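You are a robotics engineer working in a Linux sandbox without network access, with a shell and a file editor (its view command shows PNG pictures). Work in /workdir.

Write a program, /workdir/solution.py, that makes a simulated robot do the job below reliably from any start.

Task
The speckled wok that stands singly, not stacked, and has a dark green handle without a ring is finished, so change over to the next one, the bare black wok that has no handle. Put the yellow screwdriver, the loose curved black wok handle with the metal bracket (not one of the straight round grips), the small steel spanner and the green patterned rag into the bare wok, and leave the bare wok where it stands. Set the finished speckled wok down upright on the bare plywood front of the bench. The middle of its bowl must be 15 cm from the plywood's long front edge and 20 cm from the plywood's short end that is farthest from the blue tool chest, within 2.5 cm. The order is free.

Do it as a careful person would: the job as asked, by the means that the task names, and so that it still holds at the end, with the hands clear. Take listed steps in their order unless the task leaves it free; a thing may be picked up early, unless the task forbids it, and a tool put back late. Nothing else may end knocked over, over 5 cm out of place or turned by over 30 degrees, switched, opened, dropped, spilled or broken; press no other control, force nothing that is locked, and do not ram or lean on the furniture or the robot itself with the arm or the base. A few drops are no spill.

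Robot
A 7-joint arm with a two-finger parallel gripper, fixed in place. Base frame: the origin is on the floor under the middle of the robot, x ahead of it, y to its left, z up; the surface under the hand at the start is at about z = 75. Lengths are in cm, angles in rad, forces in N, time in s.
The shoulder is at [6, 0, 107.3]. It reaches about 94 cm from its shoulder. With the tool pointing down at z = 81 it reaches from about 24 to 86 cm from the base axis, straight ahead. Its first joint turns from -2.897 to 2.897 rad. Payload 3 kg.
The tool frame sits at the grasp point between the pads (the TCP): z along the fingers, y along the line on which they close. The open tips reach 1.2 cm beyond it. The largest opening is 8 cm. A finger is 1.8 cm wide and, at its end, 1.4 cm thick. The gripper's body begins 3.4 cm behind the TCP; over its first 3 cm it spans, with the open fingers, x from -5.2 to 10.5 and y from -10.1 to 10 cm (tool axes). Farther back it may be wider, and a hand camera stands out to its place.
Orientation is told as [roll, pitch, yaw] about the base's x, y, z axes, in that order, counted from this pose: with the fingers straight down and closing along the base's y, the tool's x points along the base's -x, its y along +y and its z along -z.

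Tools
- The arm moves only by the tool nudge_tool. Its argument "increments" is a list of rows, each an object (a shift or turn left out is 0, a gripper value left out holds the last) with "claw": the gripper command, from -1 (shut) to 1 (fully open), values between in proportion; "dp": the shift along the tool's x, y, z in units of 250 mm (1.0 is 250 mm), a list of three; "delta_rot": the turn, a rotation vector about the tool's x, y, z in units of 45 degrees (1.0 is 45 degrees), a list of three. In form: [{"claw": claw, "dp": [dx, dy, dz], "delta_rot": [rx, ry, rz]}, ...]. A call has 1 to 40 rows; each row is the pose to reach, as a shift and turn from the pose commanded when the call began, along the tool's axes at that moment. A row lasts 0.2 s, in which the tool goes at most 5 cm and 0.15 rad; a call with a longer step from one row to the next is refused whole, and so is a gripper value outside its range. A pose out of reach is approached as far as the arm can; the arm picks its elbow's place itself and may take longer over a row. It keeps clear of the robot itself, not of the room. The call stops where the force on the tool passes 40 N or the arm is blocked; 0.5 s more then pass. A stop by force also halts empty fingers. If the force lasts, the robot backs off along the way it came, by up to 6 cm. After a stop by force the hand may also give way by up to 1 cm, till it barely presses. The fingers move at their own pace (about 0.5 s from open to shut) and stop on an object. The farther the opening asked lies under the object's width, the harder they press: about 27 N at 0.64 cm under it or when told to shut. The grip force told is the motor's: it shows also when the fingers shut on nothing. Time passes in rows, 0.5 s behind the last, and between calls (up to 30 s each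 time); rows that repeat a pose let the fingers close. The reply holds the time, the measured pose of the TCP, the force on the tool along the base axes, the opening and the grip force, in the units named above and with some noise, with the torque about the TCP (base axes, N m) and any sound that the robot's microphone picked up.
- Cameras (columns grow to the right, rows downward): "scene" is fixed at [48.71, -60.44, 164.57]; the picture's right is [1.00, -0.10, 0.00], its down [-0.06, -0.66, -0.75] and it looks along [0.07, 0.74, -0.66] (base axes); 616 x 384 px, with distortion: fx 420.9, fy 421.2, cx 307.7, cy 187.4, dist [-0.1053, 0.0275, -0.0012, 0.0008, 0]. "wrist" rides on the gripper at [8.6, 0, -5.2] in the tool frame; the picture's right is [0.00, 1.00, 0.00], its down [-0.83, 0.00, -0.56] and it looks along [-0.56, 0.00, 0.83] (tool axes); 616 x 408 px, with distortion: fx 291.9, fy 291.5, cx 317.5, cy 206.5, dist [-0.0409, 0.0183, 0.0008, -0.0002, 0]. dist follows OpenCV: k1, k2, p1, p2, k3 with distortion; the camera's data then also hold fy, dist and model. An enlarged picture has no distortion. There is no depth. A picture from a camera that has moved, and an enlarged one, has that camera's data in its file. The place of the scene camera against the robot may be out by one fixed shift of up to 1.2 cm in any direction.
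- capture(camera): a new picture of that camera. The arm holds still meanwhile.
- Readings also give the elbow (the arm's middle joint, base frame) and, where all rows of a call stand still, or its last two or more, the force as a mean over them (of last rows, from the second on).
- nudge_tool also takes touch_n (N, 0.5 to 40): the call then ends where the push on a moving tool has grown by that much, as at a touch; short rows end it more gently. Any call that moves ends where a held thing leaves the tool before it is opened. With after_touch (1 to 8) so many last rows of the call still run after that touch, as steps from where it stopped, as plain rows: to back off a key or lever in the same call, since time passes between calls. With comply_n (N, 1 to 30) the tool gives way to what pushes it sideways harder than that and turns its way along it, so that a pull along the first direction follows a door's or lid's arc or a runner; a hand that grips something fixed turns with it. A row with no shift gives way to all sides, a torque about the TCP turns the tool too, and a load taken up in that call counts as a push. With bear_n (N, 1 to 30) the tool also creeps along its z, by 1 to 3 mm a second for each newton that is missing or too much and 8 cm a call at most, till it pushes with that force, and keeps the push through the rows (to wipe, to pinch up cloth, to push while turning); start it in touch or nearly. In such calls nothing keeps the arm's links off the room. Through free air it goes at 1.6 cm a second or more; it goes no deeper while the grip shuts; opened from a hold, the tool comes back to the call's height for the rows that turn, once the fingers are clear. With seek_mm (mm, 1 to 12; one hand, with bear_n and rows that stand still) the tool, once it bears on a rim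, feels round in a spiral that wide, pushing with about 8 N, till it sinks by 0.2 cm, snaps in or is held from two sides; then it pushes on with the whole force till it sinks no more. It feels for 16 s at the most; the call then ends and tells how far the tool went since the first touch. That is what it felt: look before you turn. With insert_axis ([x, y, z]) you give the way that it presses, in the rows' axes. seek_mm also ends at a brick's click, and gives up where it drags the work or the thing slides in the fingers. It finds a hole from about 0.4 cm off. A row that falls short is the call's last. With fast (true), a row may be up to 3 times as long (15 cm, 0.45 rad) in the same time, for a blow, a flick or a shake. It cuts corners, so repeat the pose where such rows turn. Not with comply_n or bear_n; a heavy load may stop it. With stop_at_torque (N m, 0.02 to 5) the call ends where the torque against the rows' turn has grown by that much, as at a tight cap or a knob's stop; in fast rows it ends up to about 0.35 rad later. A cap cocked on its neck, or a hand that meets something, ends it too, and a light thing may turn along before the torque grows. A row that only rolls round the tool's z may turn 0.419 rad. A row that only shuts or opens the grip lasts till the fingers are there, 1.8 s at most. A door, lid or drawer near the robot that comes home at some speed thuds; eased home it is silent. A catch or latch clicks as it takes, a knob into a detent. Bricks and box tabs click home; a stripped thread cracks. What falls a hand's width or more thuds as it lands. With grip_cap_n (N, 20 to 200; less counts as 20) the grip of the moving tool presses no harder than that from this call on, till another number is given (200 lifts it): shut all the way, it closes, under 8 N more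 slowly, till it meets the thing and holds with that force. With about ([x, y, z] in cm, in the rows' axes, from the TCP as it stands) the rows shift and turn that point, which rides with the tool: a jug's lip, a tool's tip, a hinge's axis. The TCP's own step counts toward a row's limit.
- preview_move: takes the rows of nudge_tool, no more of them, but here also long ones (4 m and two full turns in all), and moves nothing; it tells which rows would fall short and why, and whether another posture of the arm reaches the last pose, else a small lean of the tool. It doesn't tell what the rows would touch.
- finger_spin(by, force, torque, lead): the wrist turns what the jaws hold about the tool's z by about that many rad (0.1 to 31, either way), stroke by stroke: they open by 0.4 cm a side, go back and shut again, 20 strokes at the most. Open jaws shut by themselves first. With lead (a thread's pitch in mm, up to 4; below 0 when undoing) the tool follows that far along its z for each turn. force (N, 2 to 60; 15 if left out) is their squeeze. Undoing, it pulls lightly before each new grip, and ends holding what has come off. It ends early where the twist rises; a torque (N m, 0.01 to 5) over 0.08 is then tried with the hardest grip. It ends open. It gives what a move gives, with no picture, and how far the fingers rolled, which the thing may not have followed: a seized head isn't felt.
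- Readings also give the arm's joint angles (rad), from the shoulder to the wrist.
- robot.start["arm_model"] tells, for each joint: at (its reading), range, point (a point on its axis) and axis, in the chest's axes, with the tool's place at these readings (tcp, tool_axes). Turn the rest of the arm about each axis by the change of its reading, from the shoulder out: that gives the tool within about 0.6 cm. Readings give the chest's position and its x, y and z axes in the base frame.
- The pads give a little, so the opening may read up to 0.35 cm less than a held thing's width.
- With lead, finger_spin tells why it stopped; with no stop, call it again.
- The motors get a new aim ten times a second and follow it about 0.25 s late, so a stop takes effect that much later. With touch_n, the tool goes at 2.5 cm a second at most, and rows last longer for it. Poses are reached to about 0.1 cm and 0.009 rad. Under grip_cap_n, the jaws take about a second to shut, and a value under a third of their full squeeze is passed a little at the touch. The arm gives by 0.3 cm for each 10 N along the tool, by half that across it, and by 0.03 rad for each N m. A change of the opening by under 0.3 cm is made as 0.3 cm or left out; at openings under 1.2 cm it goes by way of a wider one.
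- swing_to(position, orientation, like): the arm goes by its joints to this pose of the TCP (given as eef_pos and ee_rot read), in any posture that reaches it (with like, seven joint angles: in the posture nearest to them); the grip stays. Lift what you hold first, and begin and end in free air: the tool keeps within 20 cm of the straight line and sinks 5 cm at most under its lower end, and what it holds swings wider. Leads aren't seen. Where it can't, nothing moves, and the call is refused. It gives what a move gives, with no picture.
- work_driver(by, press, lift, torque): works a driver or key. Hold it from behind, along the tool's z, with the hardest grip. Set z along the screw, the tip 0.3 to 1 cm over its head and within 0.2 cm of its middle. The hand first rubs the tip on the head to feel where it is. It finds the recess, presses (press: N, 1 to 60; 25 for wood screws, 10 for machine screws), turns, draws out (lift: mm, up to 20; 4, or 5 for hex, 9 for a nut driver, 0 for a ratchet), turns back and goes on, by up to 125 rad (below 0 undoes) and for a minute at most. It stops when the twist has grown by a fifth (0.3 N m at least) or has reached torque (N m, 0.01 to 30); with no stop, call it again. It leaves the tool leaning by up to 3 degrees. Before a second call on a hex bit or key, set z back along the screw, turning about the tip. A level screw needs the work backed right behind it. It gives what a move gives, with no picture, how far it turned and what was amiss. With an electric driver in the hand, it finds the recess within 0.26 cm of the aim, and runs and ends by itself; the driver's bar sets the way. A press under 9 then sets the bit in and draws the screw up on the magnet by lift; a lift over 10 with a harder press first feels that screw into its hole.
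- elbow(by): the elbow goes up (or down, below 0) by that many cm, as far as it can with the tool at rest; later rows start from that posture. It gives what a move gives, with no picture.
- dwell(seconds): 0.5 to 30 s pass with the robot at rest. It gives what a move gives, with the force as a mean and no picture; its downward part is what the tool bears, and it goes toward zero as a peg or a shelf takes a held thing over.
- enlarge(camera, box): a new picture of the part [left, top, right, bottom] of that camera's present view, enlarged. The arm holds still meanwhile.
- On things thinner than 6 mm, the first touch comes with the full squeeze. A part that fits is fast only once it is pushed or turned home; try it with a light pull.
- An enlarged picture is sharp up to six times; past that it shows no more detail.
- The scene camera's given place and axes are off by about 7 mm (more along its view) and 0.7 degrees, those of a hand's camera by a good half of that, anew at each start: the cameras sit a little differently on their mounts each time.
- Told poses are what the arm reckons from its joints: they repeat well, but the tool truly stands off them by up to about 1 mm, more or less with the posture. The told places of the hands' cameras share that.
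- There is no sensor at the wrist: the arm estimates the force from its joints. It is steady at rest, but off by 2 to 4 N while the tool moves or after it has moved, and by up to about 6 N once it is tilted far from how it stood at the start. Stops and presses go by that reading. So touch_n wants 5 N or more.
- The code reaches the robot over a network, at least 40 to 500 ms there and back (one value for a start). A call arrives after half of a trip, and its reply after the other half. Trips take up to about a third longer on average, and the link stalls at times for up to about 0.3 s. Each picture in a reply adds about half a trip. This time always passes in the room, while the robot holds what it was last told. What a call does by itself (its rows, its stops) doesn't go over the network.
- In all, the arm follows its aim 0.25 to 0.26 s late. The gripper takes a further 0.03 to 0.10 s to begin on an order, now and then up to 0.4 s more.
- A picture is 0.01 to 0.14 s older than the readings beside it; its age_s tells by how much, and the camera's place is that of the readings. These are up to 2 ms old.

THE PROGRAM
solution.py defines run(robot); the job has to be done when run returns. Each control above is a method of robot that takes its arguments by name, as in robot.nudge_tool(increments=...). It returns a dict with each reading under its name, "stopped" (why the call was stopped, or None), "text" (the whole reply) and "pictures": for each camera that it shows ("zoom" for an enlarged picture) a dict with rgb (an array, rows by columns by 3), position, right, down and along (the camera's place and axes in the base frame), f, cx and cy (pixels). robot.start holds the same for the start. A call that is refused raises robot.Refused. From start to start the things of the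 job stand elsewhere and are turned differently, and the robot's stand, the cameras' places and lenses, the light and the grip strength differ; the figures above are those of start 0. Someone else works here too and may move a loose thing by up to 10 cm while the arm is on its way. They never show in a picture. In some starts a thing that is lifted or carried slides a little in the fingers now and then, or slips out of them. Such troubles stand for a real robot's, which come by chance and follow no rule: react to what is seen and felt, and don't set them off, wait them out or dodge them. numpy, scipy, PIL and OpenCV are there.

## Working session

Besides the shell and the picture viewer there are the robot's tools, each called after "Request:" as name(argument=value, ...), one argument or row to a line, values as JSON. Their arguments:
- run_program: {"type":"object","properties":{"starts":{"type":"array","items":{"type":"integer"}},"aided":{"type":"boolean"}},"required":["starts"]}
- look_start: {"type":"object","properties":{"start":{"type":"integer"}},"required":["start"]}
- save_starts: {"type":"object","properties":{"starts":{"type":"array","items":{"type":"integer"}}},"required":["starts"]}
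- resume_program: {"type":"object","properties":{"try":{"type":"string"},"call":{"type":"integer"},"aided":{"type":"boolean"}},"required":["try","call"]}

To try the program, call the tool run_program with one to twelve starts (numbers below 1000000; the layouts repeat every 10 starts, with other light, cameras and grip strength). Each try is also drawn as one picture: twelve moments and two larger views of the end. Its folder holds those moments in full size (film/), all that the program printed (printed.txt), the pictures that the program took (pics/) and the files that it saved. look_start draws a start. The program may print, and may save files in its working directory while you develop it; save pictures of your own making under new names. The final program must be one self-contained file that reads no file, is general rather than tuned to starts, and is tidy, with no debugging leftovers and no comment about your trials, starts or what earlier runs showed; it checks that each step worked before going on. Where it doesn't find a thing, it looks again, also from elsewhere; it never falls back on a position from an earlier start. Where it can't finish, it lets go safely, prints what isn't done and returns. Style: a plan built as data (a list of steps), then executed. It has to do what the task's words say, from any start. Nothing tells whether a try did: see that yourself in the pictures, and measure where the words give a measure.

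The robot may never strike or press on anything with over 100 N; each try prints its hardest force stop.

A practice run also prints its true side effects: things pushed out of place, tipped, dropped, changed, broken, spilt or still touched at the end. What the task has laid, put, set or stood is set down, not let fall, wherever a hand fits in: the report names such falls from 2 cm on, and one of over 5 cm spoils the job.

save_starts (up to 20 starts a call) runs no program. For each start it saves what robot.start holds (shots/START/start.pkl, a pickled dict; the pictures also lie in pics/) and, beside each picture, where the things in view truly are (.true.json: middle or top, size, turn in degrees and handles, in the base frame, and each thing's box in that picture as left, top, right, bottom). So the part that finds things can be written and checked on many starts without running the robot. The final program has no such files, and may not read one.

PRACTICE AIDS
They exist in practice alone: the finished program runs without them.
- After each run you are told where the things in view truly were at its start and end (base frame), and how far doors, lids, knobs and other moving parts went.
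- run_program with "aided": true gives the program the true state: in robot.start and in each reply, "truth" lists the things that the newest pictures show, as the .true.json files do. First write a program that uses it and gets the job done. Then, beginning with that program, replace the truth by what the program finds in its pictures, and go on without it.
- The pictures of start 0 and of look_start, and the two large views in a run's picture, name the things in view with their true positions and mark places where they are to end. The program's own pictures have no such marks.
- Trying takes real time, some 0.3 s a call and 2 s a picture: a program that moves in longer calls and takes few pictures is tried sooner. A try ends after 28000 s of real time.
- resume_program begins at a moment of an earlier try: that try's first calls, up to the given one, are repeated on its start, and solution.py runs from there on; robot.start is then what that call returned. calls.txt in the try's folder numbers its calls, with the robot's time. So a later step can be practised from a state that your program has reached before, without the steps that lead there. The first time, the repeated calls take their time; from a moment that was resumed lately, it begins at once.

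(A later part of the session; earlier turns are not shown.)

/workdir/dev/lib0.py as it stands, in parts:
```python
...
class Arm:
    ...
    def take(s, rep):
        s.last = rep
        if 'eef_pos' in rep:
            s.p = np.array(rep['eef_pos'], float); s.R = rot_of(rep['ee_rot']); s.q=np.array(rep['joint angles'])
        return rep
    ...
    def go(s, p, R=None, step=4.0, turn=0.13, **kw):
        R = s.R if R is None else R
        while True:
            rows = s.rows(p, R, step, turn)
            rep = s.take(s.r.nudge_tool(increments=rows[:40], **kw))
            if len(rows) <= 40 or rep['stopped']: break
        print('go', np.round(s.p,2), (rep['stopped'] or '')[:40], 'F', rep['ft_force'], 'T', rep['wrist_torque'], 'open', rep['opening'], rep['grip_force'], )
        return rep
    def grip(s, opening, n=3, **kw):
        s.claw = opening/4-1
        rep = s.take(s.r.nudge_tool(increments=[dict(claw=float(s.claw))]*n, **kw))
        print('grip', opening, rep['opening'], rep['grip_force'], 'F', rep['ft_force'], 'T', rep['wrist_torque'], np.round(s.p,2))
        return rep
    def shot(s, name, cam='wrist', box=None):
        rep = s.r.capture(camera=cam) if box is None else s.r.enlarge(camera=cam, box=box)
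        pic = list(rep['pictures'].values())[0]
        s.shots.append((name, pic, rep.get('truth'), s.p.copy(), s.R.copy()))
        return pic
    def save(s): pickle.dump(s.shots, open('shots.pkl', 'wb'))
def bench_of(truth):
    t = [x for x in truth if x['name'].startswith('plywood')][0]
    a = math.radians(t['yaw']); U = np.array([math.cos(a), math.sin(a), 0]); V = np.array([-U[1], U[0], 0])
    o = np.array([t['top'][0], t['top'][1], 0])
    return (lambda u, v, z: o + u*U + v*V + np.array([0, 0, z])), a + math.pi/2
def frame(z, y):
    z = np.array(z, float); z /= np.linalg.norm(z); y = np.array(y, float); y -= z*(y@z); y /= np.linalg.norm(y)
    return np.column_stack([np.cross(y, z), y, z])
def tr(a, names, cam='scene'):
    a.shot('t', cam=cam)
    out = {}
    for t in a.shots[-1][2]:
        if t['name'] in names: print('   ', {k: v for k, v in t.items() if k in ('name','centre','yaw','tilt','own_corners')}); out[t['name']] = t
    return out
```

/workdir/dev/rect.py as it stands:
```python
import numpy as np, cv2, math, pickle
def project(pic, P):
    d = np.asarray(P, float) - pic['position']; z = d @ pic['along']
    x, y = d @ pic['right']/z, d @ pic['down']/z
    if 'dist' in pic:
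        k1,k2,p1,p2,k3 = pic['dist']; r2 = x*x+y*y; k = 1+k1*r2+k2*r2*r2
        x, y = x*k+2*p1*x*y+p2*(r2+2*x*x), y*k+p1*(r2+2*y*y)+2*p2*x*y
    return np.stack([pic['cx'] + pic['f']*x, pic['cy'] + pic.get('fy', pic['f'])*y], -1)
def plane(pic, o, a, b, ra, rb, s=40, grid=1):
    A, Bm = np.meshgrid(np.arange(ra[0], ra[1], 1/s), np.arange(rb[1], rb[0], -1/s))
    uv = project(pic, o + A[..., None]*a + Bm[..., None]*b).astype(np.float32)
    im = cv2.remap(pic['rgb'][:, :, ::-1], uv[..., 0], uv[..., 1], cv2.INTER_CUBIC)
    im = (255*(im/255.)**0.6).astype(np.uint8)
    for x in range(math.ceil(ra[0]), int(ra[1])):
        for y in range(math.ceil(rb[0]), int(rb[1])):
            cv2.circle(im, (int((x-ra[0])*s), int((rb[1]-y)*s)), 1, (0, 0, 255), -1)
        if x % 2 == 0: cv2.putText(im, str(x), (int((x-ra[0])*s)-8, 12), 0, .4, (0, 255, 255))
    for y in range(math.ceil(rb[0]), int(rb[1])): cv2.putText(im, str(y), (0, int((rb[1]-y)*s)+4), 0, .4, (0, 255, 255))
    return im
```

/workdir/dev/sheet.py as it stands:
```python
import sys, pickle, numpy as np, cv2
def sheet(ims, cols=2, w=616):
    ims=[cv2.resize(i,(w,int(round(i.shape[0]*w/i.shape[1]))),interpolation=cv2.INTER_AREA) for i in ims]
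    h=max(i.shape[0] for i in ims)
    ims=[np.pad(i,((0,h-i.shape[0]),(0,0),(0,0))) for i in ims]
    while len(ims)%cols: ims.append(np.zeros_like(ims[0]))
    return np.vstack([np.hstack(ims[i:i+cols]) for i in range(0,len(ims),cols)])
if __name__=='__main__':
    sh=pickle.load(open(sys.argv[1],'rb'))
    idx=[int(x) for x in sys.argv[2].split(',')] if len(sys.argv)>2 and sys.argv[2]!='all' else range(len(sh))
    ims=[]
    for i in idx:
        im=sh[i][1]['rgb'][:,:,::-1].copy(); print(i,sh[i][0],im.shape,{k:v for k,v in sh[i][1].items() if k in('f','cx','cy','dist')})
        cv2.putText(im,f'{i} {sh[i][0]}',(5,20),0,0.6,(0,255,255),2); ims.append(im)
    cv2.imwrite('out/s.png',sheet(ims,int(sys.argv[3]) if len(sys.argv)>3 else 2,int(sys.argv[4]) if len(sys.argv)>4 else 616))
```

```bash
cd /workdir; head -c 2600 $(ls -d runs/*/ | tail -1)printed.txt
```

```text
===== rim 200
grip 2.0 2.03 0.1 F [0.0, 0.0, 0.0] T [-0.01, 0.0, -0.01] [ 19.05  47.15 111.74]
go [30.75 72.54 96.49]  F [-0.8, 1.7, -1.0] T [-0.16, -0.16, -0.28] open 2.03 0.1
go [34.34 70.52 86.34]  F [-0.7, 0.4, -0.6] T [-0.02, -0.11, -0.35] open 2.03 0.1
[-0.7, 0.9, -1.3]
go [35.07 70.24 83.76]  F [-5.8, 1.1, 5.7] T [0.23, 0.07, -0.05] open 2.07 0.9
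grip 0 0.43 26.9 F [-4.6, -0.3, 6.9] T [0.18, -0.08, -0.18] [35.12 70.2  83.8 ]
go [34.92 70.24 83.61]  F [-5.6, -0.1, 10.9] T [0.18, -0.39, -0.31] open 0.43 26.9
    {'name': 'speckled wok', 'centre': [48.9, 62.5, 79.8], 'yaw': -30.0, 'tilt': 3}
go [35.27 70.02 84.01]  F [-3.1, 0.3, 5.3] T [0.22, -0.27, -0.23] open 0.39 27.1
    {'name': 'speckled wok', 'centre': [49.2, 62.4, 79.4], 'yaw': -29.0, 'tilt': 0}
go [35.04 70.12 85.05]  F [-0.4, -0.8, -5.3] T [-0.04, -0.08, -0.38] open 0.35 27.3
    {'name': 'speckled wok', 'centre': [48.8, 62.7, 79.7], 'yaw': -29.0, 'tilt': 2}
go [34.88 70.4  87.81]  F [-0.6, 0.4, -0.1] T [-0.04, -0.23, -0.12] open 0.66 0.2
    {'name': 'speckled wok', 'centre': [48.5, 63.1, 79.4], 'yaw': -29.0, 'tilt': 0}
[-0.1, -0.4, -0.5] [0.15, -0.01, -0.12]
    {'name': 'speckled wok', 'centre': [48.5, 63.1, 79.4], 'yaw': -29.0, 'tilt': 0}
go [34.95 70.23 87.2 ] stopped in row 1: the held thing left th F [0.0, -0.2, -0.4] T [0.12, -0.06, -0.1] open 0.0 21.2
grip 2 1.99 0.1 F [0.0, -0.1, -0.3] T [0.1, -0.05, -0.12] [34.96 70.23 87.21]
go [30.76 72.49 96.5 ]  F [-1.1, 1.2, -2.7] T [-0.03, -0.26, -0.13] open 1.99 0.1
    {'name': 'speckled wok', 'centre': [48.5, 63.1, 79.4], 'yaw': -29.0, 'tilt': 0}
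===== rim 20
grip 2.0 1.99 0.1 F [-1.5, 1.0, -2.4] T [0.01, -0.24, -0.1] [30.77 72.5  96.53]
go [30.63 73.04 96.56]  F [-1.4, 1.5, -1.1] T [0.09, -0.29, -0.13] open 1.99 0.0
go [34.21 71.05 86.16]  F [-0.9, 0.7, -0.8] T [0.1, 0.04, -0.1] open 1.99 0.1
[-0.9, 0.8, -0.7]
go [35.11 70.6  83.65]  F [-2.4, 0.7, 3.2] T [-0.09, 0.05, -0.18] open 1.99 0.1
grip 0 0.43 16.2 F [-2.9, -0.6, 5.7] T [-0.02, -0.25, -0.24] [35.12 70.58 83.74]
go [34.85 70.65 83.42]  F [-2.7, -0.3, 5.8] T [-0.07, -0.27, -0.03] open 0.47 17.0
    {'name': 'speckled wok', 'centre': [48.9, 62.8, 80.0], 'yaw': -30.0, 'tilt': 5}
go [34.97 70.57 84.11]  F [3.0, -1.6, 1.4] T [-0.11, -0.26, -0.25] open 0.39 15.2
    {'name': 'speckled wok', 'centre': [48.9, 62.8, 79.4], 'yaw': -29.0, 'tilt': 0}
go [34.61 70.72 85.21]  F [0.5, -0.9, -6.3] T [0.16, -0.04, -0.34] open 0.35 14.8
    {'name': 'speckled wok', 'centre': [48.3, 63.3, 79.8], 'yaw': -29.0, 'tilt': 3}
go [34.77 70.81 87.42]  F [-1.0, 0.6, -10.5] T [0.39, 0.66, -0.14] open 0.31 16.
```

```bash
cd /workdir; sed -i "s/^        print('go'/        if not getattr(s,'quiet',0): print('go'/; s/^        print('grip'/        if not getattr(s,'quiet',0): print('grip'/" dev/lib0.py; cat > dev/e6.py <<'E'
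def run(robot):
    a = Arm(robot); a.quiet = 1
    B, yaw = bench_of(robot.start['truth'])
    T = {t['name']: t for t in robot.start['truth']}
    w = T['speckled wok']; Z = np.array([0, 0, 1.0])
    def st(tag):
        a.shot('t', cam='wrist'); t = [x for x in a.shots[-1][2] if x['name']=='speckled wok'][0]; l = a.last
        print('  ', tag, t['centre'], t['yaw'], 'tilt', t['tilt'], 'tcp z', l['eef_pos'][2], 'F', l['ft_force'], 'T', l['wrist_torque'], l['opening'], l['grip_force'])
        return t
    for r, zz, tilt, cap in [(18.9, 82.0, 0.5, 20), (18.9, 81.4, 0.42, 20), (18.9, 80.8, 0.3, 20), (18.9, 80.2, 0.2, 20), (18.9, 82.2, 0.55, 27), (20.5, 82.2, 0.55, 27), (16.9, 81.7, 0.5, 20)]:
        print('=====', r, zz, tilt, cap)
        c = np.array(w['centre']); ah = math.radians(w['yaw']) + math.pi; c[2] = 0
        e = np.array([math.cos(ah), math.sin(ah), 0]); n = np.cross(Z, e)
        z = -e*math.sin(tilt) - Z*math.cos(tilt); R = frame(z, -n)
        if R[:, 0] @ e > 0: R = frame(z, n)
        g = c + r*e + zz*Z
        a.grip(5.0, grip_cap_n=cap)
        a.go(g - 10*z, R); a.go(g - 3*z)
        a.go(g, step=0.5); st('open'); a.grip(0, n=6); st('shut')
        a.go(g + 4*Z, R, step=0.7); st('up')
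        a.take(robot.dwell(seconds=10)); st('10s')
        a.go(g, R, step=1)
        a.grip(5); a.go(g - 10*z, R)
        w = st('end')
    a.save()
E
cat dev/lib0.py dev/e6.py > solution.py
```

```text
(no output)
```

Request:
run_program(
  starts=[3],
  aided=true,
)

```text
start 3: the program ran to its end; ended at 198 s after 105 calls; force stops 1, the hardest at 40 N; side effects: none; picture: runs/008_start3/film.png
truly, at the start (base frame, cm): screwdriver middle [74.2, 12.7, 77.3], turned 6.0 degrees; bare wok middle [42.5, -21.0, 79.1], turned -90.0 degrees; wok handle middle [75.6, -17.5, 80.2], turned -178.0 degrees; spanner middle [46.0, 3.9, 75.2], turned -165.0 degrees; speckled wok middle [73.7, 9.8, 79.4], turned -75.0 degrees; plywood bench front top [41.0, -20.5, 75.0], turned -90.0 degrees; patterned rag middle [68.1, -7.2, 75.2], its own corners [[61.3, -8.6, 75.5], [62.0, -5.0, 75.3], [74.4, -5.9, 75.3], [73.8, -9.5, 75.5]], 41% lying open; eye bolt middle [63.8, -23.8, 79.6], turned -90.0 degrees; eye bolt middle [63.0, -20.5, 79.1], turned -90.0 degrees; eye bolt middle [63.9, -28.8, 77.0], turned -90.0 degrees; eye bolt middle [65.7, -25.5, 77.0], turned -90.0 degrees; eye bolt middle [65.1, -18.9, 77.0], turned -90.0 degrees; thick round grip middle [72.3, -23.8, 79.6], turned -90.0 degrees; thin round grip middle [71.5, -20.5, 79.1], turned -90.0 degrees
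truly, at the end (base frame, cm): screwdriver middle [71.4, 13.5, 76.8], turned -3.0 degrees; bare wok middle [42.5, -21.0, 79.1], turned -90.0 degrees; wok handle middle [75.6, -17.5, 80.2], turned -178.0 degrees; spanner middle [46.0, 3.9, 75.2], turned -165.0 degrees; speckled wok middle [72.7, 12.2, 79.4], turned -76.0 degrees; plywood bench front top [41.0, -20.5, 75.0], turned -90.0 degrees; patterned rag middle [68.1, -7.2, 75.2], its own corners [[61.3, -8.6, 75.5], [62.0, -5.0, 75.3], [74.4, -5.9, 75.3], [73.8, -9.5, 75.5]], 41% lying open; wok handle middle [66.7, 35.5, 81.1], turned -75.0 degrees; screw middle [70.6, 27.3, 81.8], turned 9.0 degrees; screw middle [67.3, 26.5, 81.8], turned 20.0 degrees; screw middle [69.1, 26.3, 80.7], turned 14.0 degrees; ring-handled wok middle [81.0, 52.2, 82.5], turned -58.0 degrees; speckled riveted wok middle [81.6, 50.2, 80.6], turned -58.0 degrees
6.0 tilt 0 tcp z 80.89 F [0.1, 1.8, 3.2] T [0.67, -0.12, -0.24] 2.46 20.0
   up [73.5, 10.8, 82.8] -76.0 tilt 2 tcp z 84.66 F [1.3, 0.6, -9.6] T [1.7, 0.38, -0.05] 2.44 18.9
   10s [73.5, 10.8, 83.0] -76.0 tilt 2 tcp z 84.68 F [1.7, 1.1, -9.3] T [1.74, 0.42, -0.09] 2.44 18.9
   end [73.6, 10.9, 79.4] -76.0 tilt 0 tcp z 90.01 F [0.8, 0.0, -0.2] T [0.26, 0.02, -0.01] 5.04 0.1
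===== 18.9 80.2 0.2 20
   open [73.6, 10.9, 79.4] -76.0 tilt 0 tcp z 81.47 F [-6.5, -2.5, 22.2] T [0.8, -1.08, 0.16] 4.96 0.1
   shut [73.6, 10.9, 79.4] -76.0 tilt 0 tcp z 80.58 F [3.1, 0.0, 6.8] T [0.61, -0.24, -0.15] 0.66 35.3
   up [73.5, 11.0, 81.4] -76.0 tilt 5 tcp z 83.75 F [1.2, 0.5, -9.3] T [1.4, 0.35, -0.13] 0.64 34.2
   10s [73.3, 10.9, 81.6] -76.0 tilt 4 tcp z 83.79 F [1.6, 0.2, -10.4] T [1.5, 0.57, 0.05] 0.64 34.6
   end [72.3, 13.4, 79.4] -77.0 tilt 0 tcp z 89.62 F [1.0, 0.3, -0.5] T [0.15, -0.08, 0.05] 5.0 0.1
===== 18.9 82.2 0.55 27
   open [72.3, 13.4, 79.4] -77.0 tilt 0 tcp z 82.9 F [-3.1, 1.3, 13.9] T [0.6, -0.46, -0.04] 4.94 0.1
   shut [72.3, 13.4, 79.4] -77.0 tilt 0 tcp z 82.25 F [3.2, 0.3, 3.6] T [0.21, 0.15, -0.14] 3.04 24.3
   up [72.1, 14.1, 80.3] -77.0 tilt 7 tcp z 86.15 F [4.3, 1.1, -8.5] T [1.3, 0.45, -0.16] 3.08 26.5
   10s [72.1, 14.1, 80.2] -77.0 tilt 7 tcp z 86.24 F [4.0, 0.6, -6.9] T [1.18, 0.43, -0.15] 3.0 25.6
   end [72.1, 13.2, 79.4] -78.0 tilt 0 tcp z 90.27 F [3.4, -0.1, -0.4] T [0.1, 0.18, -0.15] 5.0 0.2
===== 20.5 82.2 0.55 27
   open [72.1, 13.2, 79.4] -78.0 tilt 0 tcp z 83.14 F [-5.0, 0.5, 17.8] T [0.61, -0.51, -0.06] 4.92 0.1
   shut [72.1, 13.2, 79.4] -78.0 tilt 0 tcp z 82.51 F [1.0, -0.8, -0.5] T [-0.03, -0.18, -0.05] 4.2 0.1
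   up [72.0, 13.6, 80.1] -78.0 tilt 6 tcp z 86.29 F [3.3, -1.6, -4.7] T [0.33, 0.11, -0.27] 2.76 25.4
   10s [72.0, 13.6, 80.1] -79.0 tilt 6 tcp z 86.29 F [3.5, -1.5, -4.6] T [0.31, 0.14, -0.27] 2.76 25.4
   end [72.0, 13.3, 79.4] -79.0 tilt 0 tcp z 89.74 F [3.3, 0.0, -0.2] T [0.25, 0.14, -0.14] 4.96 0.1
===== 16.9 81.7 0.5 20
   open [72.0, 13.3, 79.4] -79.0 tilt 0 tcp z 81.92 F [2.0, 2.0, 3.2] T [0.45, 0.28, -0.07] 4.96 0.1
   shut [72.0, 13.3, 79.4] -79.0 tilt 0 tcp z 81.77 F [3.6, 2.7, 2.3] T [0.25, 0.3, -0.22] 4.02 19.0
   up [72.1, 12.7, 79.4] -79.0 tilt 0 tcp z 85.64 F [2.6, 0.4, -0.1] T [0.29, 0.18, -0.04] 1.72 0.0
   10s [72.1, 12.7, 79.4] -79.0 tilt 0 tcp z 85.65 F [2.8, 0.2, 0.4] T [0.39, 0.19, -0.08] 0.06 0.1
   end [72.7, 12.2, 79.4] -76.0 tilt 0 tcp z 89.97 F [2.9, -0.4, 0.2] T [0.39, 0.09, -0.02] 5.02 0.0
```

```bash
cd /workdir; head -c 2000 $(ls -d runs/*/ | tail -1)printed.txt
```

```text
===== 18.9 82.0 0.5 20
   open [73.7, 9.8, 79.4] -75.0 tilt 0 tcp z 82.03 F [2.3, 1.6, 2.8] T [0.35, -0.05, -0.15] 4.9 0.0
   shut [73.7, 9.8, 79.4] -75.0 tilt 0 tcp z 82.01 F [4.0, 0.5, 1.3] T [0.21, 0.06, -0.26] 3.04 17.2
   up [73.7, 10.4, 80.3] -75.0 tilt 7 tcp z 85.96 F [3.5, 1.1, -7.5] T [1.08, 0.52, -0.29] 3.1 19.2
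   10s [73.6, 10.5, 80.2] -75.0 tilt 7 tcp z 85.94 F [3.4, -0.2, -6.2] T [0.74, 0.4, -0.17] 3.04 16.7
   end [73.6, 10.2, 79.4] -76.0 tilt 0 tcp z 89.75 F [2.8, 0.5, -0.5] T [0.24, 0.19, -0.26] 5.04 0.2
===== 18.9 81.4 0.42 20
   open [73.6, 10.2, 79.4] -76.0 tilt 0 tcp z 81.95 F [-5.5, -0.7, 11.2] T [0.38, -0.65, 0.06] 4.96 0.0
   shut [73.6, 10.2, 79.4] -76.0 tilt 0 tcp z 81.41 F [2.7, -1.0, 1.1] T [0.55, 0.43, -0.38] 3.0 16.8
   up [73.7, 10.7, 81.4] -76.0 tilt 5 tcp z 85.29 F [2.6, 0.0, -9.7] T [1.7, 0.47, -0.3] 3.04 19.1
   10s [73.6, 10.9, 80.3] -76.0 tilt 7 tcp z 85.33 F [3.2, 0.7, -7.0] T [1.16, 0.44, -0.22] 3.06 19.9
   end [73.6, 10.9, 79.4] -76.0 tilt 0 tcp z 89.5 F [2.9, 1.1, 0.2] T [0.2, 0.25, -0.3] 4.96 0.0
===== 18.9 80.8 0.3 20
   open [73.6, 10.9, 79.4] -76.0 tilt 0 tcp z 82.08 F [-6.3, -3.7, 20.5] T [0.56, -0.91, 0.07] 4.86 0.1
   shut [73.6, 10.9, 79.4] -76.0 tilt 0 tcp z 80.89 F [0.1, 1.8, 3.2] T [0.67, -0.12, -0.24] 2.46 20.0
   up [73.5, 10.8, 82.8] -76.0 tilt 2 tcp z 84.66 F [1.3, 0.6, -9.6] T [1.7, 0.38, -0.05] 2.44 18.9
   10s [73.5, 10.8, 83.0] -76.0 tilt 2 tcp z 84.68 F [1.7, 1.1, -9.3] T [1.74, 0.42, -0.09] 2.44 18.9
   end [73.6, 10.9, 79.4] -76.0 tilt 0 tcp z 90.01 F [0.8, 0.0, -0.2] T [0.26, 0.02, -0.01] 5.04 0.1
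===== 18.9 80.2 0.2 20
   open [73.6, 10.9, 79.4] -76.0 tilt 0 tcp z 81.47 F [-6.5, -2.5, 22.2] T [0.8, -1.08, 0.16] 4.96 0.1
   shut [73.6, 10.9, 79.4] -76.0 tilt 0 tcp z 80.58 F [3.1, 0.0, 6.8] T [0.61, -0.24, -0.15] 0.66 35.3
   up [73.5, 11.0, 81.4] -76.0 tilt 5 tcp z 83.75 F [1.2, 0.5, -9.3] T [1.4, 0.35, -0.13] 0.64 34.2
   10s [73.3, 10.9, 81.6] -76.0 tilt 4 tcp z 83.79 F [1.6, 0.2, -10.4] T [1.5, 0.57
```

```bash
cd /workdir
cat > dev/p_head.py <<'E'
"""Change over from the finished speckled wok to the bare one.

Lengths are in cm and angles in rad, in the robot's base frame.
"""
import math

import cv2
import numpy as np
from scipy import ndimage, optimize
from scipy.spatial.transform import Rotation

UP = np.array([0.0, 0.0, 1.0])
BENCH_Z = 75.0
E
cat > dev/p_arm.py <<'E'


# ------------------------------------------------------------------ geometry

TOOL_DOWN = np.diag([-1.0, 1.0, -1.0])
CAMERA_AT = np.array([8.6, 0.0, -5.2])
CAMERA_PITCH = 0.597
TIP = 1.2


class Failed(Exception):
    """A step did not work."""


def wrap(angle):
    return (angle + math.pi) % (2 * math.pi) - math.pi


def heading(angle):
    return np.array([math.cos(angle), math.sin(angle), 0.0])


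def bearing(vector):
    return math.atan2(vector[1], vector[0])


def at_height(point, z):
    return np.array([point[0], point[1], z], float)


def flat_distance(a, b):
    return math.hypot(a[0] - b[0], a[1] - b[1])


def tool_axes(yaw, pitch=0.0, roll=0.0):
    """Tool axes for a hand that faces `yaw`, with its camera behind it."""
    return Rotation.from_euler("xyz", [roll, pitch, yaw]).as_matrix() @ TOOL_DOWN


def tool_angles(axes):
    roll, pitch, yaw = Rotation.from_matrix(axes @ TOOL_DOWN).as_euler("xyz")
    return yaw, pitch, roll


class Kinematics:
    """The arm's chain, for choosing poses and postures that it reaches with ease."""

    def __init__(self, start):
        model = start["arm_model"]
        chest, axes = np.array(start["chest position"]), np.array(start["chest axes"]).T
        self.zero = np.array(model["at"])
        self.low, self.high = np.array(model["range"]).T
        self.points = np.array(model["point"]) @ axes.T + chest
        self.axes = np.array(model["axis"]) @ axes.T
        self.axes /= np.linalg.norm(self.axes, axis=1, keepdims=True)
        self.tcp = axes @ np.array(model["tcp"]) + chest
        self.tool = Rotation.from_matrix(axes @ np.array(model["tool_axes"]).T).as_matrix()
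        self.shoulder = self.points[1]

    def forward(self, joints):
        turn, shift, points, axes = np.eye(3), np.zeros(3), [], []
        for point, axis, angle in zip(self.points, self.axes, joints - self.zero):
            points.append(turn @ point + shift)
            axes.append(turn @ axis)
            own = cv2.Rodrigues(axis * angle)[0]
            shift = shift + turn @ (point - own @ point)
            turn = turn @ own
        tcp, axes = turn @ self.tcp + shift, np.array(axes)
        jacobian = np.vstack([np.cross(axes, tcp - np.array(points)).T / 30.0, axes.T])
        return tcp, turn @ self.tool, jacobian

    def twist(self, position, axes):
        """The hand's yaw against the arm's bearing, counted within the wrist's range."""
        middle = -(self.low[6] + self.high[6]) / 2
        return wrap(tool_angles(axes)[0] - bearing(position - self.shoulder) - middle) + middle

    def solve(self, position, axes):
        """An elbow-up posture for this pose, or None if it lies too near the arm's limits."""
        joints = np.array([bearing(position - self.shoulder), 0.3, 0.0, 1.8, 0.0, 1.1,
                           -self.twist(position, axes)])
        low, high = self.low + 0.06, self.high - 0.06
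        low[3] = 0.55
        for step in range(70):
            tcp, tool, jacobian = self.forward(joints)
            miss = np.concatenate([(position - tcp) / 30.0, cv2.Rodrigues(axes @ tool.T)[0].ravel()])
            if step > 8 and np.linalg.norm(miss) < 2e-3:
                return joints
            inverse = jacobian.T @ np.linalg.inv(jacobian @ jacobian.T + 2e-3 * np.eye(6))
            ease = -joints * np.array([0, 0, 0.4, 0, 0.1, 0, 0]) * (step < 25)
            change = inverse @ miss + ease - inverse @ (jacobian @ ease)
            joints = np.clip(joints + change / max(1.0, np.abs(change).max() / 0.4), low, high)
        return None


# ----------------------------------------------------------------------- arm

class Arm:
    """Moves to poses in the base frame, and keeps the newest readings."""

    def __init__(self, robot):
        self.robot = robot
        self.chain = Kinematics(robot.start)
        self.claw = 1.0
        self.note(robot.start)

    def note(self, reply):
        self.position = np.array(reply["eef_pos"], float)
        roll, pitch, yaw = reply["ee_rot"]
        self.axes = tool_axes(yaw, pitch, roll)
        self.joints = np.array(reply["joint angles"], float)
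        self.force = np.array(reply["ft_force"], float)
        self.opening, self.squeeze = reply["opening"], reply["grip_force"]
        self.stopped = reply["stopped"]
        return self.stopped is None

    def path(self, position, axes, pace):
        """Poses from here to there, eased at both ends, with the wrist inside its range."""
        start = np.array(tool_angles(self.axes))
        turn = np.array(tool_angles(axes)) - start
        turn[0] = (wrap(bearing(position - self.chain.shoulder) - bearing(self.position - self.chain.shoulder))
                   + self.chain.twist(position, axes) - self.chain.twist(self.position, self.axes))
        shift = position - self.position
        count = max(1, math.ceil(1.3 * max(np.linalg.norm(shift) / pace, np.abs(turn).sum() / 0.13)))
        shares = np.arange(1, count + 1) / count
        shares -= 0.28 * np.sin(2 * math.pi * shares) / (2 * math.pi)
        return [(self.position + share * shift, tool_axes(*(start + share * turn))) for share in shares]

    def follow(self, poses, **options):
        """Run through the poses; False if the arm was stopped on the way."""
        while poses:
            rows = []
            for position, axes in poses[:40]:
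                turn = Rotation.from_matrix(self.axes.T @ axes).as_rotvec()
                if rows and np.linalg.norm(turn) > 2.6:
                    break
                rows.append({"claw": self.claw,
                             "dp": (self.axes.T @ (position - self.position) / 25.0).tolist(),
                             "delta_rot": (turn / (math.pi / 4)).tolist()})
            poses = poses[len(rows):]
            if not self.note(self.robot.nudge_tool(increments=rows, **options)):
                return False
        return True

    def move(self, position, axes=None, pace=4.0, **options):
        axes = self.axes if axes is None else axes
        return self.follow(self.path(np.array(position, float), axes, pace), **options)

    def fingers(self, opening, rows=2, **options):
        self.claw = float(np.clip(opening / 4.0 - 1.0, -1.0, 1.0))
        return self.note(self.robot.nudge_tool(increments=[{"claw": self.claw}] * rows, **options))

    def rise(self, z):
        if self.position[2] < z - 0.5:
            return self.move(at_height(self.position, z))
        return True

    def travel(self, position, axes):
        """Take the empty hand through free air to a pose, arriving with the elbow up."""
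        posture = self.chain.solve(position, axes)
        if posture is None:
            return False
        yaw, pitch, roll = tool_angles(axes)
        try:
            return self.note(self.robot.swing_to(position=position.tolist(), orientation=[roll, pitch, yaw],
                                                 like=posture.tolist()))
        except self.robot.Refused:
            return self.move(position, axes)

    def picture(self, box=None):
        reply = self.robot.capture(camera="wrist") if box is None else self.robot.enlarge(camera="wrist", box=box)
        return reply["pictures"]["wrist" if box is None else "zoom"]
E
cat > dev/a1.py <<'E'

import pickle
LOG = open('log.txt', 'w'); SHOTS = []
def log(*a): print(*a, file=LOG, flush=True)
def run(robot):
    try: job(robot)
    finally: pickle.dump(SHOTS, open('shots.pkl', 'wb'))
def job(robot):
    arm = Arm(robot); T = {}
    on = arm.note
    def note(rep):
        ok = on(rep); log('   t', rep['t'], arm.position, (rep['stopped'] or '')[:60], 'F', rep['ft_force'], 'o', rep['opening'], rep['grip_force'], 'q', np.round(arm.joints, 2), [l for l in rep['text'].split('\n') if 'sound' in l or 'heard' in l]); return ok
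    arm.note = note
    def take(truth):
        for t in truth:
            n = t['name']
            if n == 'wok handle' and 'speckled wok' in T and abs(flat_distance(t['centre'], T['speckled wok']['centre']) - 24) < 1.2 and abs(wrap(math.radians(t['yaw'] - T['speckled wok']['yaw']))) < 0.1: continue
            if n in ('spanner', 'screwdriver', 'wok handle', 'patterned rag', 'bare wok', 'speckled wok') and n in T and flat_distance(t['centre'], T[n]['centre']) > 1: log('MOVED', n, T[n]['centre'], T[n].get('yaw'), t['centre'], t.get('yaw'))
            T[n] = t
    take([t for t in robot.start['truth'] if t['name'] != 'wok handle'])
    def shot(name, box=None, cam='wrist'):
        rep = robot.capture(camera=cam) if box is None else robot.enlarge(camera=cam, box=box)
        take([t for t in rep['truth'] if t['name'] != 'wok handle']); take([t for t in rep['truth'] if t['name'] == 'wok handle'])
        SHOTS.append((name, list(rep['pictures'].values())[0], rep['truth'], arm.position.copy(), arm.axes.copy()))
    def view(name, cam, yaw, out, zoom=False):
        R = tool_axes(yaw, CAMERA_PITCH - out)
        if not arm.travel(cam - R @ CAMERA_AT, R): log('UNREACHED', name); return
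        shot(name)
        if zoom: shot(name + 'z', box=[158, 90, 478, 302])
    sh = arm.chain.shoulder
    arm.rise(110)
    for az in (-0.9, 0, 0.9): view('sweep', at_height(sh, 138) + 42*heading(az), az, 0.12)
    t = T['plywood bench front']; U = heading(math.radians(t['yaw'])); V = np.cross(UP, U); o = at_height(t['top'], 0); yv = bearing(V)
    B = lambda u, v, z: o + u*U + v*V + z*UP
    view('end', B(-50, -2, 125), yv + 0.3, 0.0); view('end', B(-35, 0, 130), yv + 0.9, 0.1)
    view('chest', B(10, -2, 125), yv - 1.2, 0.6)
    view('woks', B(-35, 20, 128), yv + 0.2, 0.2); view('tray', B(-8, 18, 122), yv, 0.2)
    bw = lambda: at_height(T['bare wok']['centre'], 0)
    def best(p, yaw, pitch=0):
        c = [tool_axes(yaw, pitch), tool_axes(yaw + math.pi, -pitch)]
        return min(c, key=lambda R: abs(arm.chain.twist(p, R) - 0.3))
    def target(name):
        t = T[name]
        if name == 'spanner': return at_height(t['centre'], t['centre'][2] + 0.6), math.radians(t['yaw']), 4
        if name == 'screwdriver':
            h = np.array(t['handles'][0]); d = np.array(t['centre']) - h; d /= np.linalg.norm(d); return h + 1.5*d, bearing(d), 5
        if name == 'wok handle':
            h = np.array(t['handles'][0]); d = heading(math.radians(t['yaw'])); return h + 2.5*d, bearing(d), 5
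        c = np.array(t['own_corners']); d = c[2] + c[3] - c[0] - c[1]; d /= np.linalg.norm(d)
        return at_height(np.array(t['centre']) - 1.5*d, 75.8), bearing(d), 7.5
    def put(name, off):
        for attempt in range(3):
            log('==', name, attempt)
            arm.rise(100); arm.fingers(8)
            g, yaw, w = target(name); az = bearing(g - sh)
            for k, (da, out) in enumerate([(0.35, 0.25), (-0.35, 0.25)]):
                view(name, at_height(g, 108) - 32*math.tan(out)*heading(az + 2*da), az + da, out*0.8, True)
            g, yaw, w = target(name); R = best(g, yaw)
            arm.travel(at_height(g, 96), R); shot(name + ' hover')
            g, yaw, w = target(name); R = best(g, yaw)
            arm.fingers(w); arm.move(g + 7*UP, R); shot(name + ' pre')
            g2 = target(name)[0]
            if flat_distance(g, g2) > 1: continue
            arm.move(g + 1.5*UP, R, pace=2)
            if not arm.move(g, R, pace=0.5, touch_n=6): arm.move(arm.position + 0.12*UP, R)
            arm.fingers(0, 5); shot(name + ' shut')
            ok = arm.move(at_height(g, 90), R, pace=2); shot(name + ' lifted')
            if not ok: log('LOST', name); continue
            p = bw() + off*U; R = best(p, yv)
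            ok = arm.move(at_height(p, 90), R, pace=3); shot(name + ' over')
            if not ok: log('LOST', name); continue
            arm.move(at_height(p, 84), R, pace=2); arm.move(at_height(p, 76.3 if name != 'patterned rag' else 79), R, pace=0.5, touch_n=5)
            arm.fingers(arm.opening + 1.6 if name != 'patterned rag' else 4, 3); arm.rise(97); arm.fingers(8); shot(name + ' placed'); return
    def wok():
        for attempt in range(3):
            log('== wok', attempt)
            arm.rise(100); arm.fingers(8)
            c = at_height(T['speckled wok']['centre'], 0); az = bearing(c - sh)
            view('wok', at_height(c, 120) - 14*heading(az), az, 0.25)
            w = T['speckled wok']; c = at_height(w['centre'], 0); goal = B(-40, 1, 0)
            if flat_distance(c, goal) < 1: return
            if (c - o) @ V > 27:
                e = (goal - c)/np.linalg.norm(goal - c); R = tool_axes(bearing(e) - math.pi/2, 0, -0.4)
                g = c + 15.4*e + 82.6*UP; z = R[:, 2]
                arm.fingers(4); arm.travel(g - 14*z, R); shot('rim hover'); arm.move(g - 3*z, R); arm.move(g, R, pace=1, touch_n=8); arm.fingers(0, 4)
                arm.move(g + 10*e + 0.3*UP, R, pace=1); arm.fingers(4); arm.move(arm.position - 14*z, R); arm.fingers(8)
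                c = c + 10*e; view('wok2', at_height(c, 120) - 14*heading(az), az, 0.25)
            w = T['speckled wok']; c = at_height(w['centre'], 0); ah = math.radians(w['yaw']) + math.pi; e = heading(ah)
            R = tool_axes(ah, 0.3); g = c + 18.9*e + 80.8*UP; z = R[:, 2]
            arm.fingers(5.5); arm.travel(g - 14*z, R); shot('handle hover'); arm.move(g - 4*z, R); shot('handle pre'); arm.move(g, R, pace=0.7); arm.fingers(0, 5); shot('wok shut')
            if not arm.move(g + 3.2*UP, R, pace=0.7): log('LOST wok'); continue
            shot('wok up'); log(T['speckled wok'])
            if not arm.move(goal + 18.9*e + 84*UP, R, pace=1.5): log('LOST wok'); continue
            shot('wok over'); log(T['speckled wok'])
            arm.move(goal + 18.9*e + 80.8*UP, R, pace=0.5); arm.fingers(5.5, 3); arm.move(arm.position - 14*z, R)
    put('spanner', -2); put('screwdriver', 2); wok(); put('wok handle', -1.5); put('patterned rag', 1)
    view('final', B(-15, 0, 130), yv, 0.0)
E
cat dev/p_head.py dev/p_arm.py dev/a1.py > solution.py
```

```text
(no output)
```

Request:
run_program(
  starts=[0],
  aided=true,
)

```text
start 0: the program ran to its end; ended at 228 s after 143 calls; force stops 1, the hardest at 40 N; side effects: none; picture: runs/009_start0/film.png
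truly, at the start (base frame, cm): screwdriver middle [47.0, 65.0, 77.3], turned 51.0 degrees; bare wok middle [48.4, 18.7, 79.1], turned -45.0 degrees; wok handle middle [69.4, 44.7, 80.2], turned -133.0 degrees; spanner middle [24.5, 25.9, 75.2], turned -24.0 degrees; speckled wok middle [48.7, 62.6, 79.4], turned -29.0 degrees; plywood bench front top [47.0, 18.0, 75.0], turned -45.0 degrees; patterned rag middle [56.8, 46.6, 75.2], its own corners [[53.0, 40.8, 75.5], [50.9, 43.8, 75.3], [60.3, 52.0, 75.3], [62.5, 49.0, 75.5]], 41% lying open; wok handle middle [27.8, 74.4, 81.1], turned -29.0 degrees
truly, at the end (base frame, cm): screwdriver middle [53.5, 18.6, 77.7], turned -34.0 degrees; bare wok middle [49.0, 18.7, 79.1], turned -45.0 degrees; wok handle middle [48.3, 21.2, 77.7], turned -139.0 degrees; spanner middle [24.5, 25.9, 75.2], turned -24.0 degrees; speckled wok middle [19.4, 47.0, 79.4], turned -27.0 degrees; plywood bench front top [47.0, 18.0, 75.0], turned -45.0 degrees; patterned rag middle [50.7, 18.8, 78.1], its own corners [[47.1, 14.1, 75.4], [45.3, 17.6, 75.6], [54.5, 23.6, 79.2], [56.4, 20.3, 78.6]], 33% lying open
```

```bash
cd /workdir; cut -c1-175 $(ls -d runs/*/ | tail -1)log.txt | sed 's/  */ /g; s/\[\]$//' | awk '/==|UNR|MOVED|LOST|name|stopped/ || NR>48'
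```

```text
UNREACHED woks
UNREACHED tray
== spanner 0
 t 39.9 [24.56 25.92 77.1 ] stopped in row 3: the force on the tool changed by as much a F [-6.1, -0.8, 8.7] o 4.02 0.2 q [ 1.06 0.23 -0.09 2.92 0.02 -0.01 -1.76] 
 t 58.4 [47.42 20.04 76.54] stopped in row 20: the force on the tool passed its limit at F [-0.2, 0.3, 0.3] o 0.0 0.1 q [ 0.32 0.42 0.1 2.48 -0.17 0.24 -0.21] 
== screwdriver 0
UNREACHED screwdriver
UNREACHED screwdriver
MOVED screwdriver [47.1, 64.9, 90.4] 51.0 [53.0, 19.6, 90.5] -44.0
 t 93.6 [50.32 17.04 77.29] stopped in row 18: the force on the tool changed by as much F [-1.6, -1.2, 1.0] o 2.11 27.1 q [ 0.68 0.44 -0.25 2.44 0.36 0.3 -0.68] 
== wok 0
UNREACHED wok
 t 102.8 [50.4 17.08 99.98] F [0.1, -0.2, -0.5] o 3.98 0.1 q [ 0.77 -0.13 -0.4 2.41 -0.07 0.86 -0.37] 
 t 105.2 [30.35 52.69 95.53] F [-0.5, -0.5, -1.6] o 3.98 0.0 q [ 1.1 0.16 0.04 2.28 -0.6 0.45 -0.4 ] 
 t 108.0 [34.03 54.9 85.35] F [-0.8, -1.0, -0.9] o 3.98 0.0 q [ 1.18 0.46 -0.1 2.14 -0.72 0.27 -0.3 ] 
 t 110.0 [35.11 55.35 82.64] F [-0.5, -0.1, -1.4] o 3.98 0.1 q [ 1.18 0.54 -0.12 2.09 -0.74 0.23 -0.28] 
 t 111.8 [35.16 55.34 82.69] F [0.1, -0.9, 0.1] o 0.43 27.1 q [ 1.19 0.54 -0.14 2.09 -0.75 0.22 -0.26] 
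 t 115.4 [26.34 50.72 83.02] F [1.7, 1.2, -2.8] o 0.39 27.5 q [ 1.39 0.39 -0.25 2.33 -0.95 0.19 0.03] 
 t 116.8 [26.26 50.62 82.9 ] F [-1.2, -0.2, -1.6] o 3.98 0.0 q [ 1.36 0.39 -0.22 2.33 -0.9 0.2 -0.03] 
 t 118.6 [21.39 47.98 95.78] F [-0.6, -0.6, -2.1] o 3.98 0.1 q [ 1.36 -0.04 -0.08 2.51 -0.66 0.47 -0.22] 
 t 120.0 [21.4 47.99 95.78] F [-0.6, -0.6, -1.7] o 8.0 0.1 q [ 1.36 -0.03 -0.08 2.51 -0.66 0.47 -0.22] 
 t 122.8 [ 35.6 51.55 112.16] F [-0.2, 0.6, -0.9] o 8.0 0.0 q [ 1.08 0.36 -0.04 1.41 0.03 1.72 0.06] 
MOVED speckled wok [48.7, 62.6, 79.4] -29.0 [39.5, 58.2, 79.4] -27.0
 t 124.6 [ 35.57 51.56 112.18] F [-0.2, 0.7, -0.2] o 5.5 0.0 q [ 1.07 0.36 -0.04 1.4 0.04 1.72 0.06] 
 t 127.2 [18.99 68.65 94.17] F [-0.5, 1.4, -0.2] o 5.5 0.1 q [ 1.5 0.66 -0.07 1.44 -0.26 1.16 -1.11] 
 t 129.2 [21.59 67.36 84.64] F [-1.3, 0.8, -0.3] o 5.5 0.1 q [ 1.46 0.76 -0.06 1.52 -0.29 0.97 -1.08] 
 t 132.0 [22.72 66.83 80.8 ] F [-0.9, -0.1, 0.5] o 5.5 0.0 q [ 1.46 0.82 -0.09 1.52 -0.28 0.9 -1.09] 
 t 134.8 [22.68 66.75 80.78] F [-0.5, -0.6, -0.4] o 2.34 26.6 q [ 1.45 0.82 -0.09 1.54 -0.28 0.88 -1.09] 
 t 137.3 [22.58 66.88 84.13] F [-1.0, -0.2, -11.7] o 2.34 26.0 q [ 1.46 0.76 -0.09 1.53 -0.28 0.96 -1.1 ] 
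{'name': 'speckled wok', 'centre': [39.4, 58.3, 82.7], 'size': [31.8, 31.8, 8.8], 'yaw': -27.0, 'tilt': 1, 'foot_top_z': [77.8, 87.5]}
 t 142.7 [ 2.63 55.49 83.91] F [-1.9, 0.9, -9.9] o 2.34 26.0 q [ 1.7 0.46 -0. 2.05 -0.35 0.83 -0.73] 
MOVED speckled wok [39.4, 58.3, 82.7] -27.0 [19.6, 47.0, 82.5] -27.0
{'name': 'speckled wok', 'centre': [19.6, 47.0, 82.5], 'size': [31.8, 31.8, 8.8], 'yaw': -27.0, 'tilt': 1, 'foot_top_z': [77.9, 87.1]}
 t 146.0 [ 2.64 55.61 80.82] F [-1.4, 0.6, -9.0] o 2.34 26.5 q [ 1.7 0.53 -0.02 2.04 -0.36 0.77 -0.69] 
 t 148.3 [ 2.64 55.54 80.65] F [-0.6, 0.7, 0.3] o 5.54 0.1 q [ 1.69 0.53 -0.01 2.05 -0.36 0.76 -0.7 ] 
 t 150.1 [-1.07 57.37 93.96] F [-1.9, 0.7, -0.8] o 5.54 0.0 q [ 1.72 0.34 0.04 1.93 -0.28 1.07 -0.75] 
== wok 1
 t 151.3 [-1.1 57.39 99.99] F [-1.2, 0.0, -1.0] o 5.54 0.0 q [ 1.71 0.26 0.06 1.88 -0.27 1.2 -0.78] 
 t 152.7 [ -1.05 57.41 100. ] F [-1.4, 0.0, -0.8] o 8.0 0.1 q [ 1.71 0.26 0.06 1.88 -0.27 1.2 -0.78] 
 t 154.9 [ 17.49 39.64 112.21] F [-0.4, 0.2, -1.2] o 8.0 0.0 q [ 1.28 -0.22 0.01 2.14 0. 1.57 0. ] 
== wok handle 0
 t 156.6 [ 17.45 39.66 112.21] F [-0.2, 0.5, -1.0] o 8.0 0.2 q [ 1.28 -0.22 0.01 2.14 0. 1.57 0. ] 
UNREACHED wok handle
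UNREACHED wok handle
 t 159.4 [68.56 43.37 96.02] F [-1.3, 0.7, -1.0] o 8.0 0.2 q [ 0.61 0.81 -0. 1.14 0. 1.19 -0.22] 
 t 161.2 [68.52 43.39 96.01] F [-1.2, 0.3, -0.9] o 4.99 0.1 q [ 0.61 0.81 -0. 1.14 0. 1.19 -0.22] 
 t 162.7 [68.49 43.33 88.87] F [-1.6, 1.2, -0.6] o 4.99 0.0 q [ 0.6 0.88 0. 1.2 -0. 1.06 -0.21] 
 t 164.7 [68.46 43.33 83.24] F [-1.1, -0.2, 0.3] o 4.99 0.1 q [ 0.61 0.97 0. 1.19 -0.01 0.99 -0.21] 
 t 166.3 [68.49 43.37 81.83] F [-0.7, 0.6, 0.1] o 4.99 0.0 q [ 0.6 0.99 0.01 1.18 -0. 0.96 -0.21] 
 t 168.3 [68.48 43.38 81.78] F [-1.2, 0.8, 0.0] o 2.61 27.5 q [ 0.6 1. 0.01 1.18 -0. 0.96 -0.21] 
 t 170.7 [68.47 43.36 89.94] F [-1.8, 0.5, -2.9] o 2.57 27.0 q [ 0.6 0.87 0.01 1.19 -0.01 1.08 -0.21] 
 t 174.8 [48.09 19.48 90.07] F [0.0, -0.1, -2.2] o 2.57 26.8 q [ 0.46 0.05 -0.02 2.52 0. 0.57 -0.36] 
MOVED wok handle [69.4, 44.5, 88.4] -133.0 [49.1, 20.7, 88.5] -135.0
 t 176.8 [47.9 19.54 84.01] F [-1.7, 0.0, -1.2] o 2.57 27.1 q [ 0.46 0.2 -0.02 2.52 -0.01 0.42 -0.34] 
 t 180.6 [47.88 19.52 79.11] stopped in row 15: the force on the tool changed by as much F [-1.1, -0.9, 0.1] o 2.57 27.3 q [ 0.44 0.35 -0. 2.51 0.02 0.29 -0.36] 
 t 182.2 [47.92 19.64 79.09] F [-0.4, 0.5, -0.7] o 4.17 0.1 q [ 0.44 0.35 -0. 2.5 0.02 0.29 -0.36] 
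 t 184.2 [47.97 19.65 97. ] F [-0.6, 0.2, -0.7] o 4.17 0.1 q [ 0.43 -0.1 0.01 2.48 0. 0.77 -0.35] 
 t 185.6 [47.98 19.65 96.97] F [-0.8, 0.2, -0.7] o 7.96 0.1 q [ 0.43 -0.1 0.01 2.48 0. 0.77 -0.35] 
MOVED screwdriver [52.8, 19.6, 77.9] -45.0 [53.5, 18.5, 77.7] -34.0
== patterned rag 0
 t 187.0 [ 48.03 19.65 100.02] F [0.3, -0.7, -0.3] o 7.96 0.0 q [ 0.43 -0.16 0.01 2.44 0. 0.86 -0.36] 
 t 188.2 [ 48.04 19.66 100.02] F [0.1, -0.8, -0.3] o 7.96 0.1 q [ 0.43 -0.16 0.01 2.44 0. 0.86 -0.35] 
 t 191.3 [57.38 42.76 99.86] F [-0.3, -0.4, -0.3] o 7.96 0.0 q [ 0.71 0.72 0.04 1.15 -0.16 1.65 -0.33] 
 t 194.1 [52.92 47.52 99.92] F [-0.5, 0.3, 1.3] o 7.96 0.0 q [0.74 0.71 0.02 1.16 0.12 1.64 0.35] 
 t 196.9 [55.64 45.62 96.02] F [-0.6, 0.2, -0.6] o 7.96 0.1 q [ 0.72 0.49 0.02 1.67 -0.02 0.98 0.04] 
 t 198.6 [55.63 45.62 96. ] F [-0.8, 0.2, -0.2] o 7.45 0.2 q [ 0.72 0.49 0.02 1.68 -0.02 0.98 0.04] 
 t 200.6 [55.65 45.63 82.77] F [0.1, 0.3, 0.1] o 7.45 0.1 q [ 0.73 0.7 0.01 1.7 -0. 0.75 0.03] 
 t 202.6 [55.68 45.61 77.38] F [-0.7, 0.1, 0.2] o 7.45 0.0 q [ 0.74 0.81 0.01 1.67 -0.01 0.67 0.04] 
 t 204.6 [55.69 45.65 76.2 ] stopped in row 5: the force on the tool changed by as much a F [-1.2, 0.2, -0.3] o 7.45 0.1 q [ 0.73 0.83 0.01 1.67 -0.01 0.64 0.03] 
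 t 205.6 [55.71 45.63 76.32] F [-1.0, 0.0, -1.5] o 7.45 0.1 q [ 0.74 0.83 0.01 1.66 -0.01 0.65 0.05] 
 t 208.2 [55.71 45.65 76.33] F [-1.0, 0.1, -1.7] o 0.51 26.9 q [ 0.74 0.83 0.01 1.66 -0.01 0.65 0.04] 
 t 211.2 [55.71 45.53 89.97] F [0.4, 0.5, -1.2] o 0.51 27.1 q [ 0.72 0.58 0.03 1.7 -0.01 0.87 0.03] 
 t 215.1 [49.75 17.92 89.91] F [-0.5, 0.6, -0.5] o 0.51 27.0 q [ 0.44 0.07 -0.05 2.49 0.02 0.57 -0.41] 
MOVED patterned rag [56.7, 46.2, 89.4] None [50.6, 18.6, 89.4] None
 t 217.1 [49.68 17.88 83.95] F [-0.9, 0.8, -0.8] o 0.51 27.1 q [ 0.44 0.22 -0.05 2.49 0.02 0.43 -0.41] 
 t 219.7 [49.66 17.86 81.05] stopped in row 9: the force on the tool changed by as much a F [-0.9, -0.2, 1.1] o 0.51 27.3 q [ 0.43 0.31 -0.04 2.48 0.03 0.36 -0.42] 
 t 221.3 [49.7 17.9 81.19] F [-0.8, -1.7, 3.0] o 3.98 0.0 q [ 0.42 0.3 -0.03 2.48 0.04 0.36 -0.42] 
 t 223.3 [49.59 17.89 96.94] F [-0.4, -0.3, -1.4] o 4.02 0.1 q [ 0.42 -0.08 -0.03 2.45 -0. 0.77 -0.4 ] 
 t 224.7 [49.6 17.89 96.9 ] F [-0.5, -0.2, -1.3] o 8.0 0.1 q [ 0.42 -0.08 -0.03 2.45 -0. 0.77 -0.4 ] 
 t 227.9 [ 39.34 31.51 120.93] F [0.7, -0.5, 0.2] o 8.0 0.0 q [ 0.78 0.1 -0.02 1.56 -0.01 2.08 -0.03] 
```

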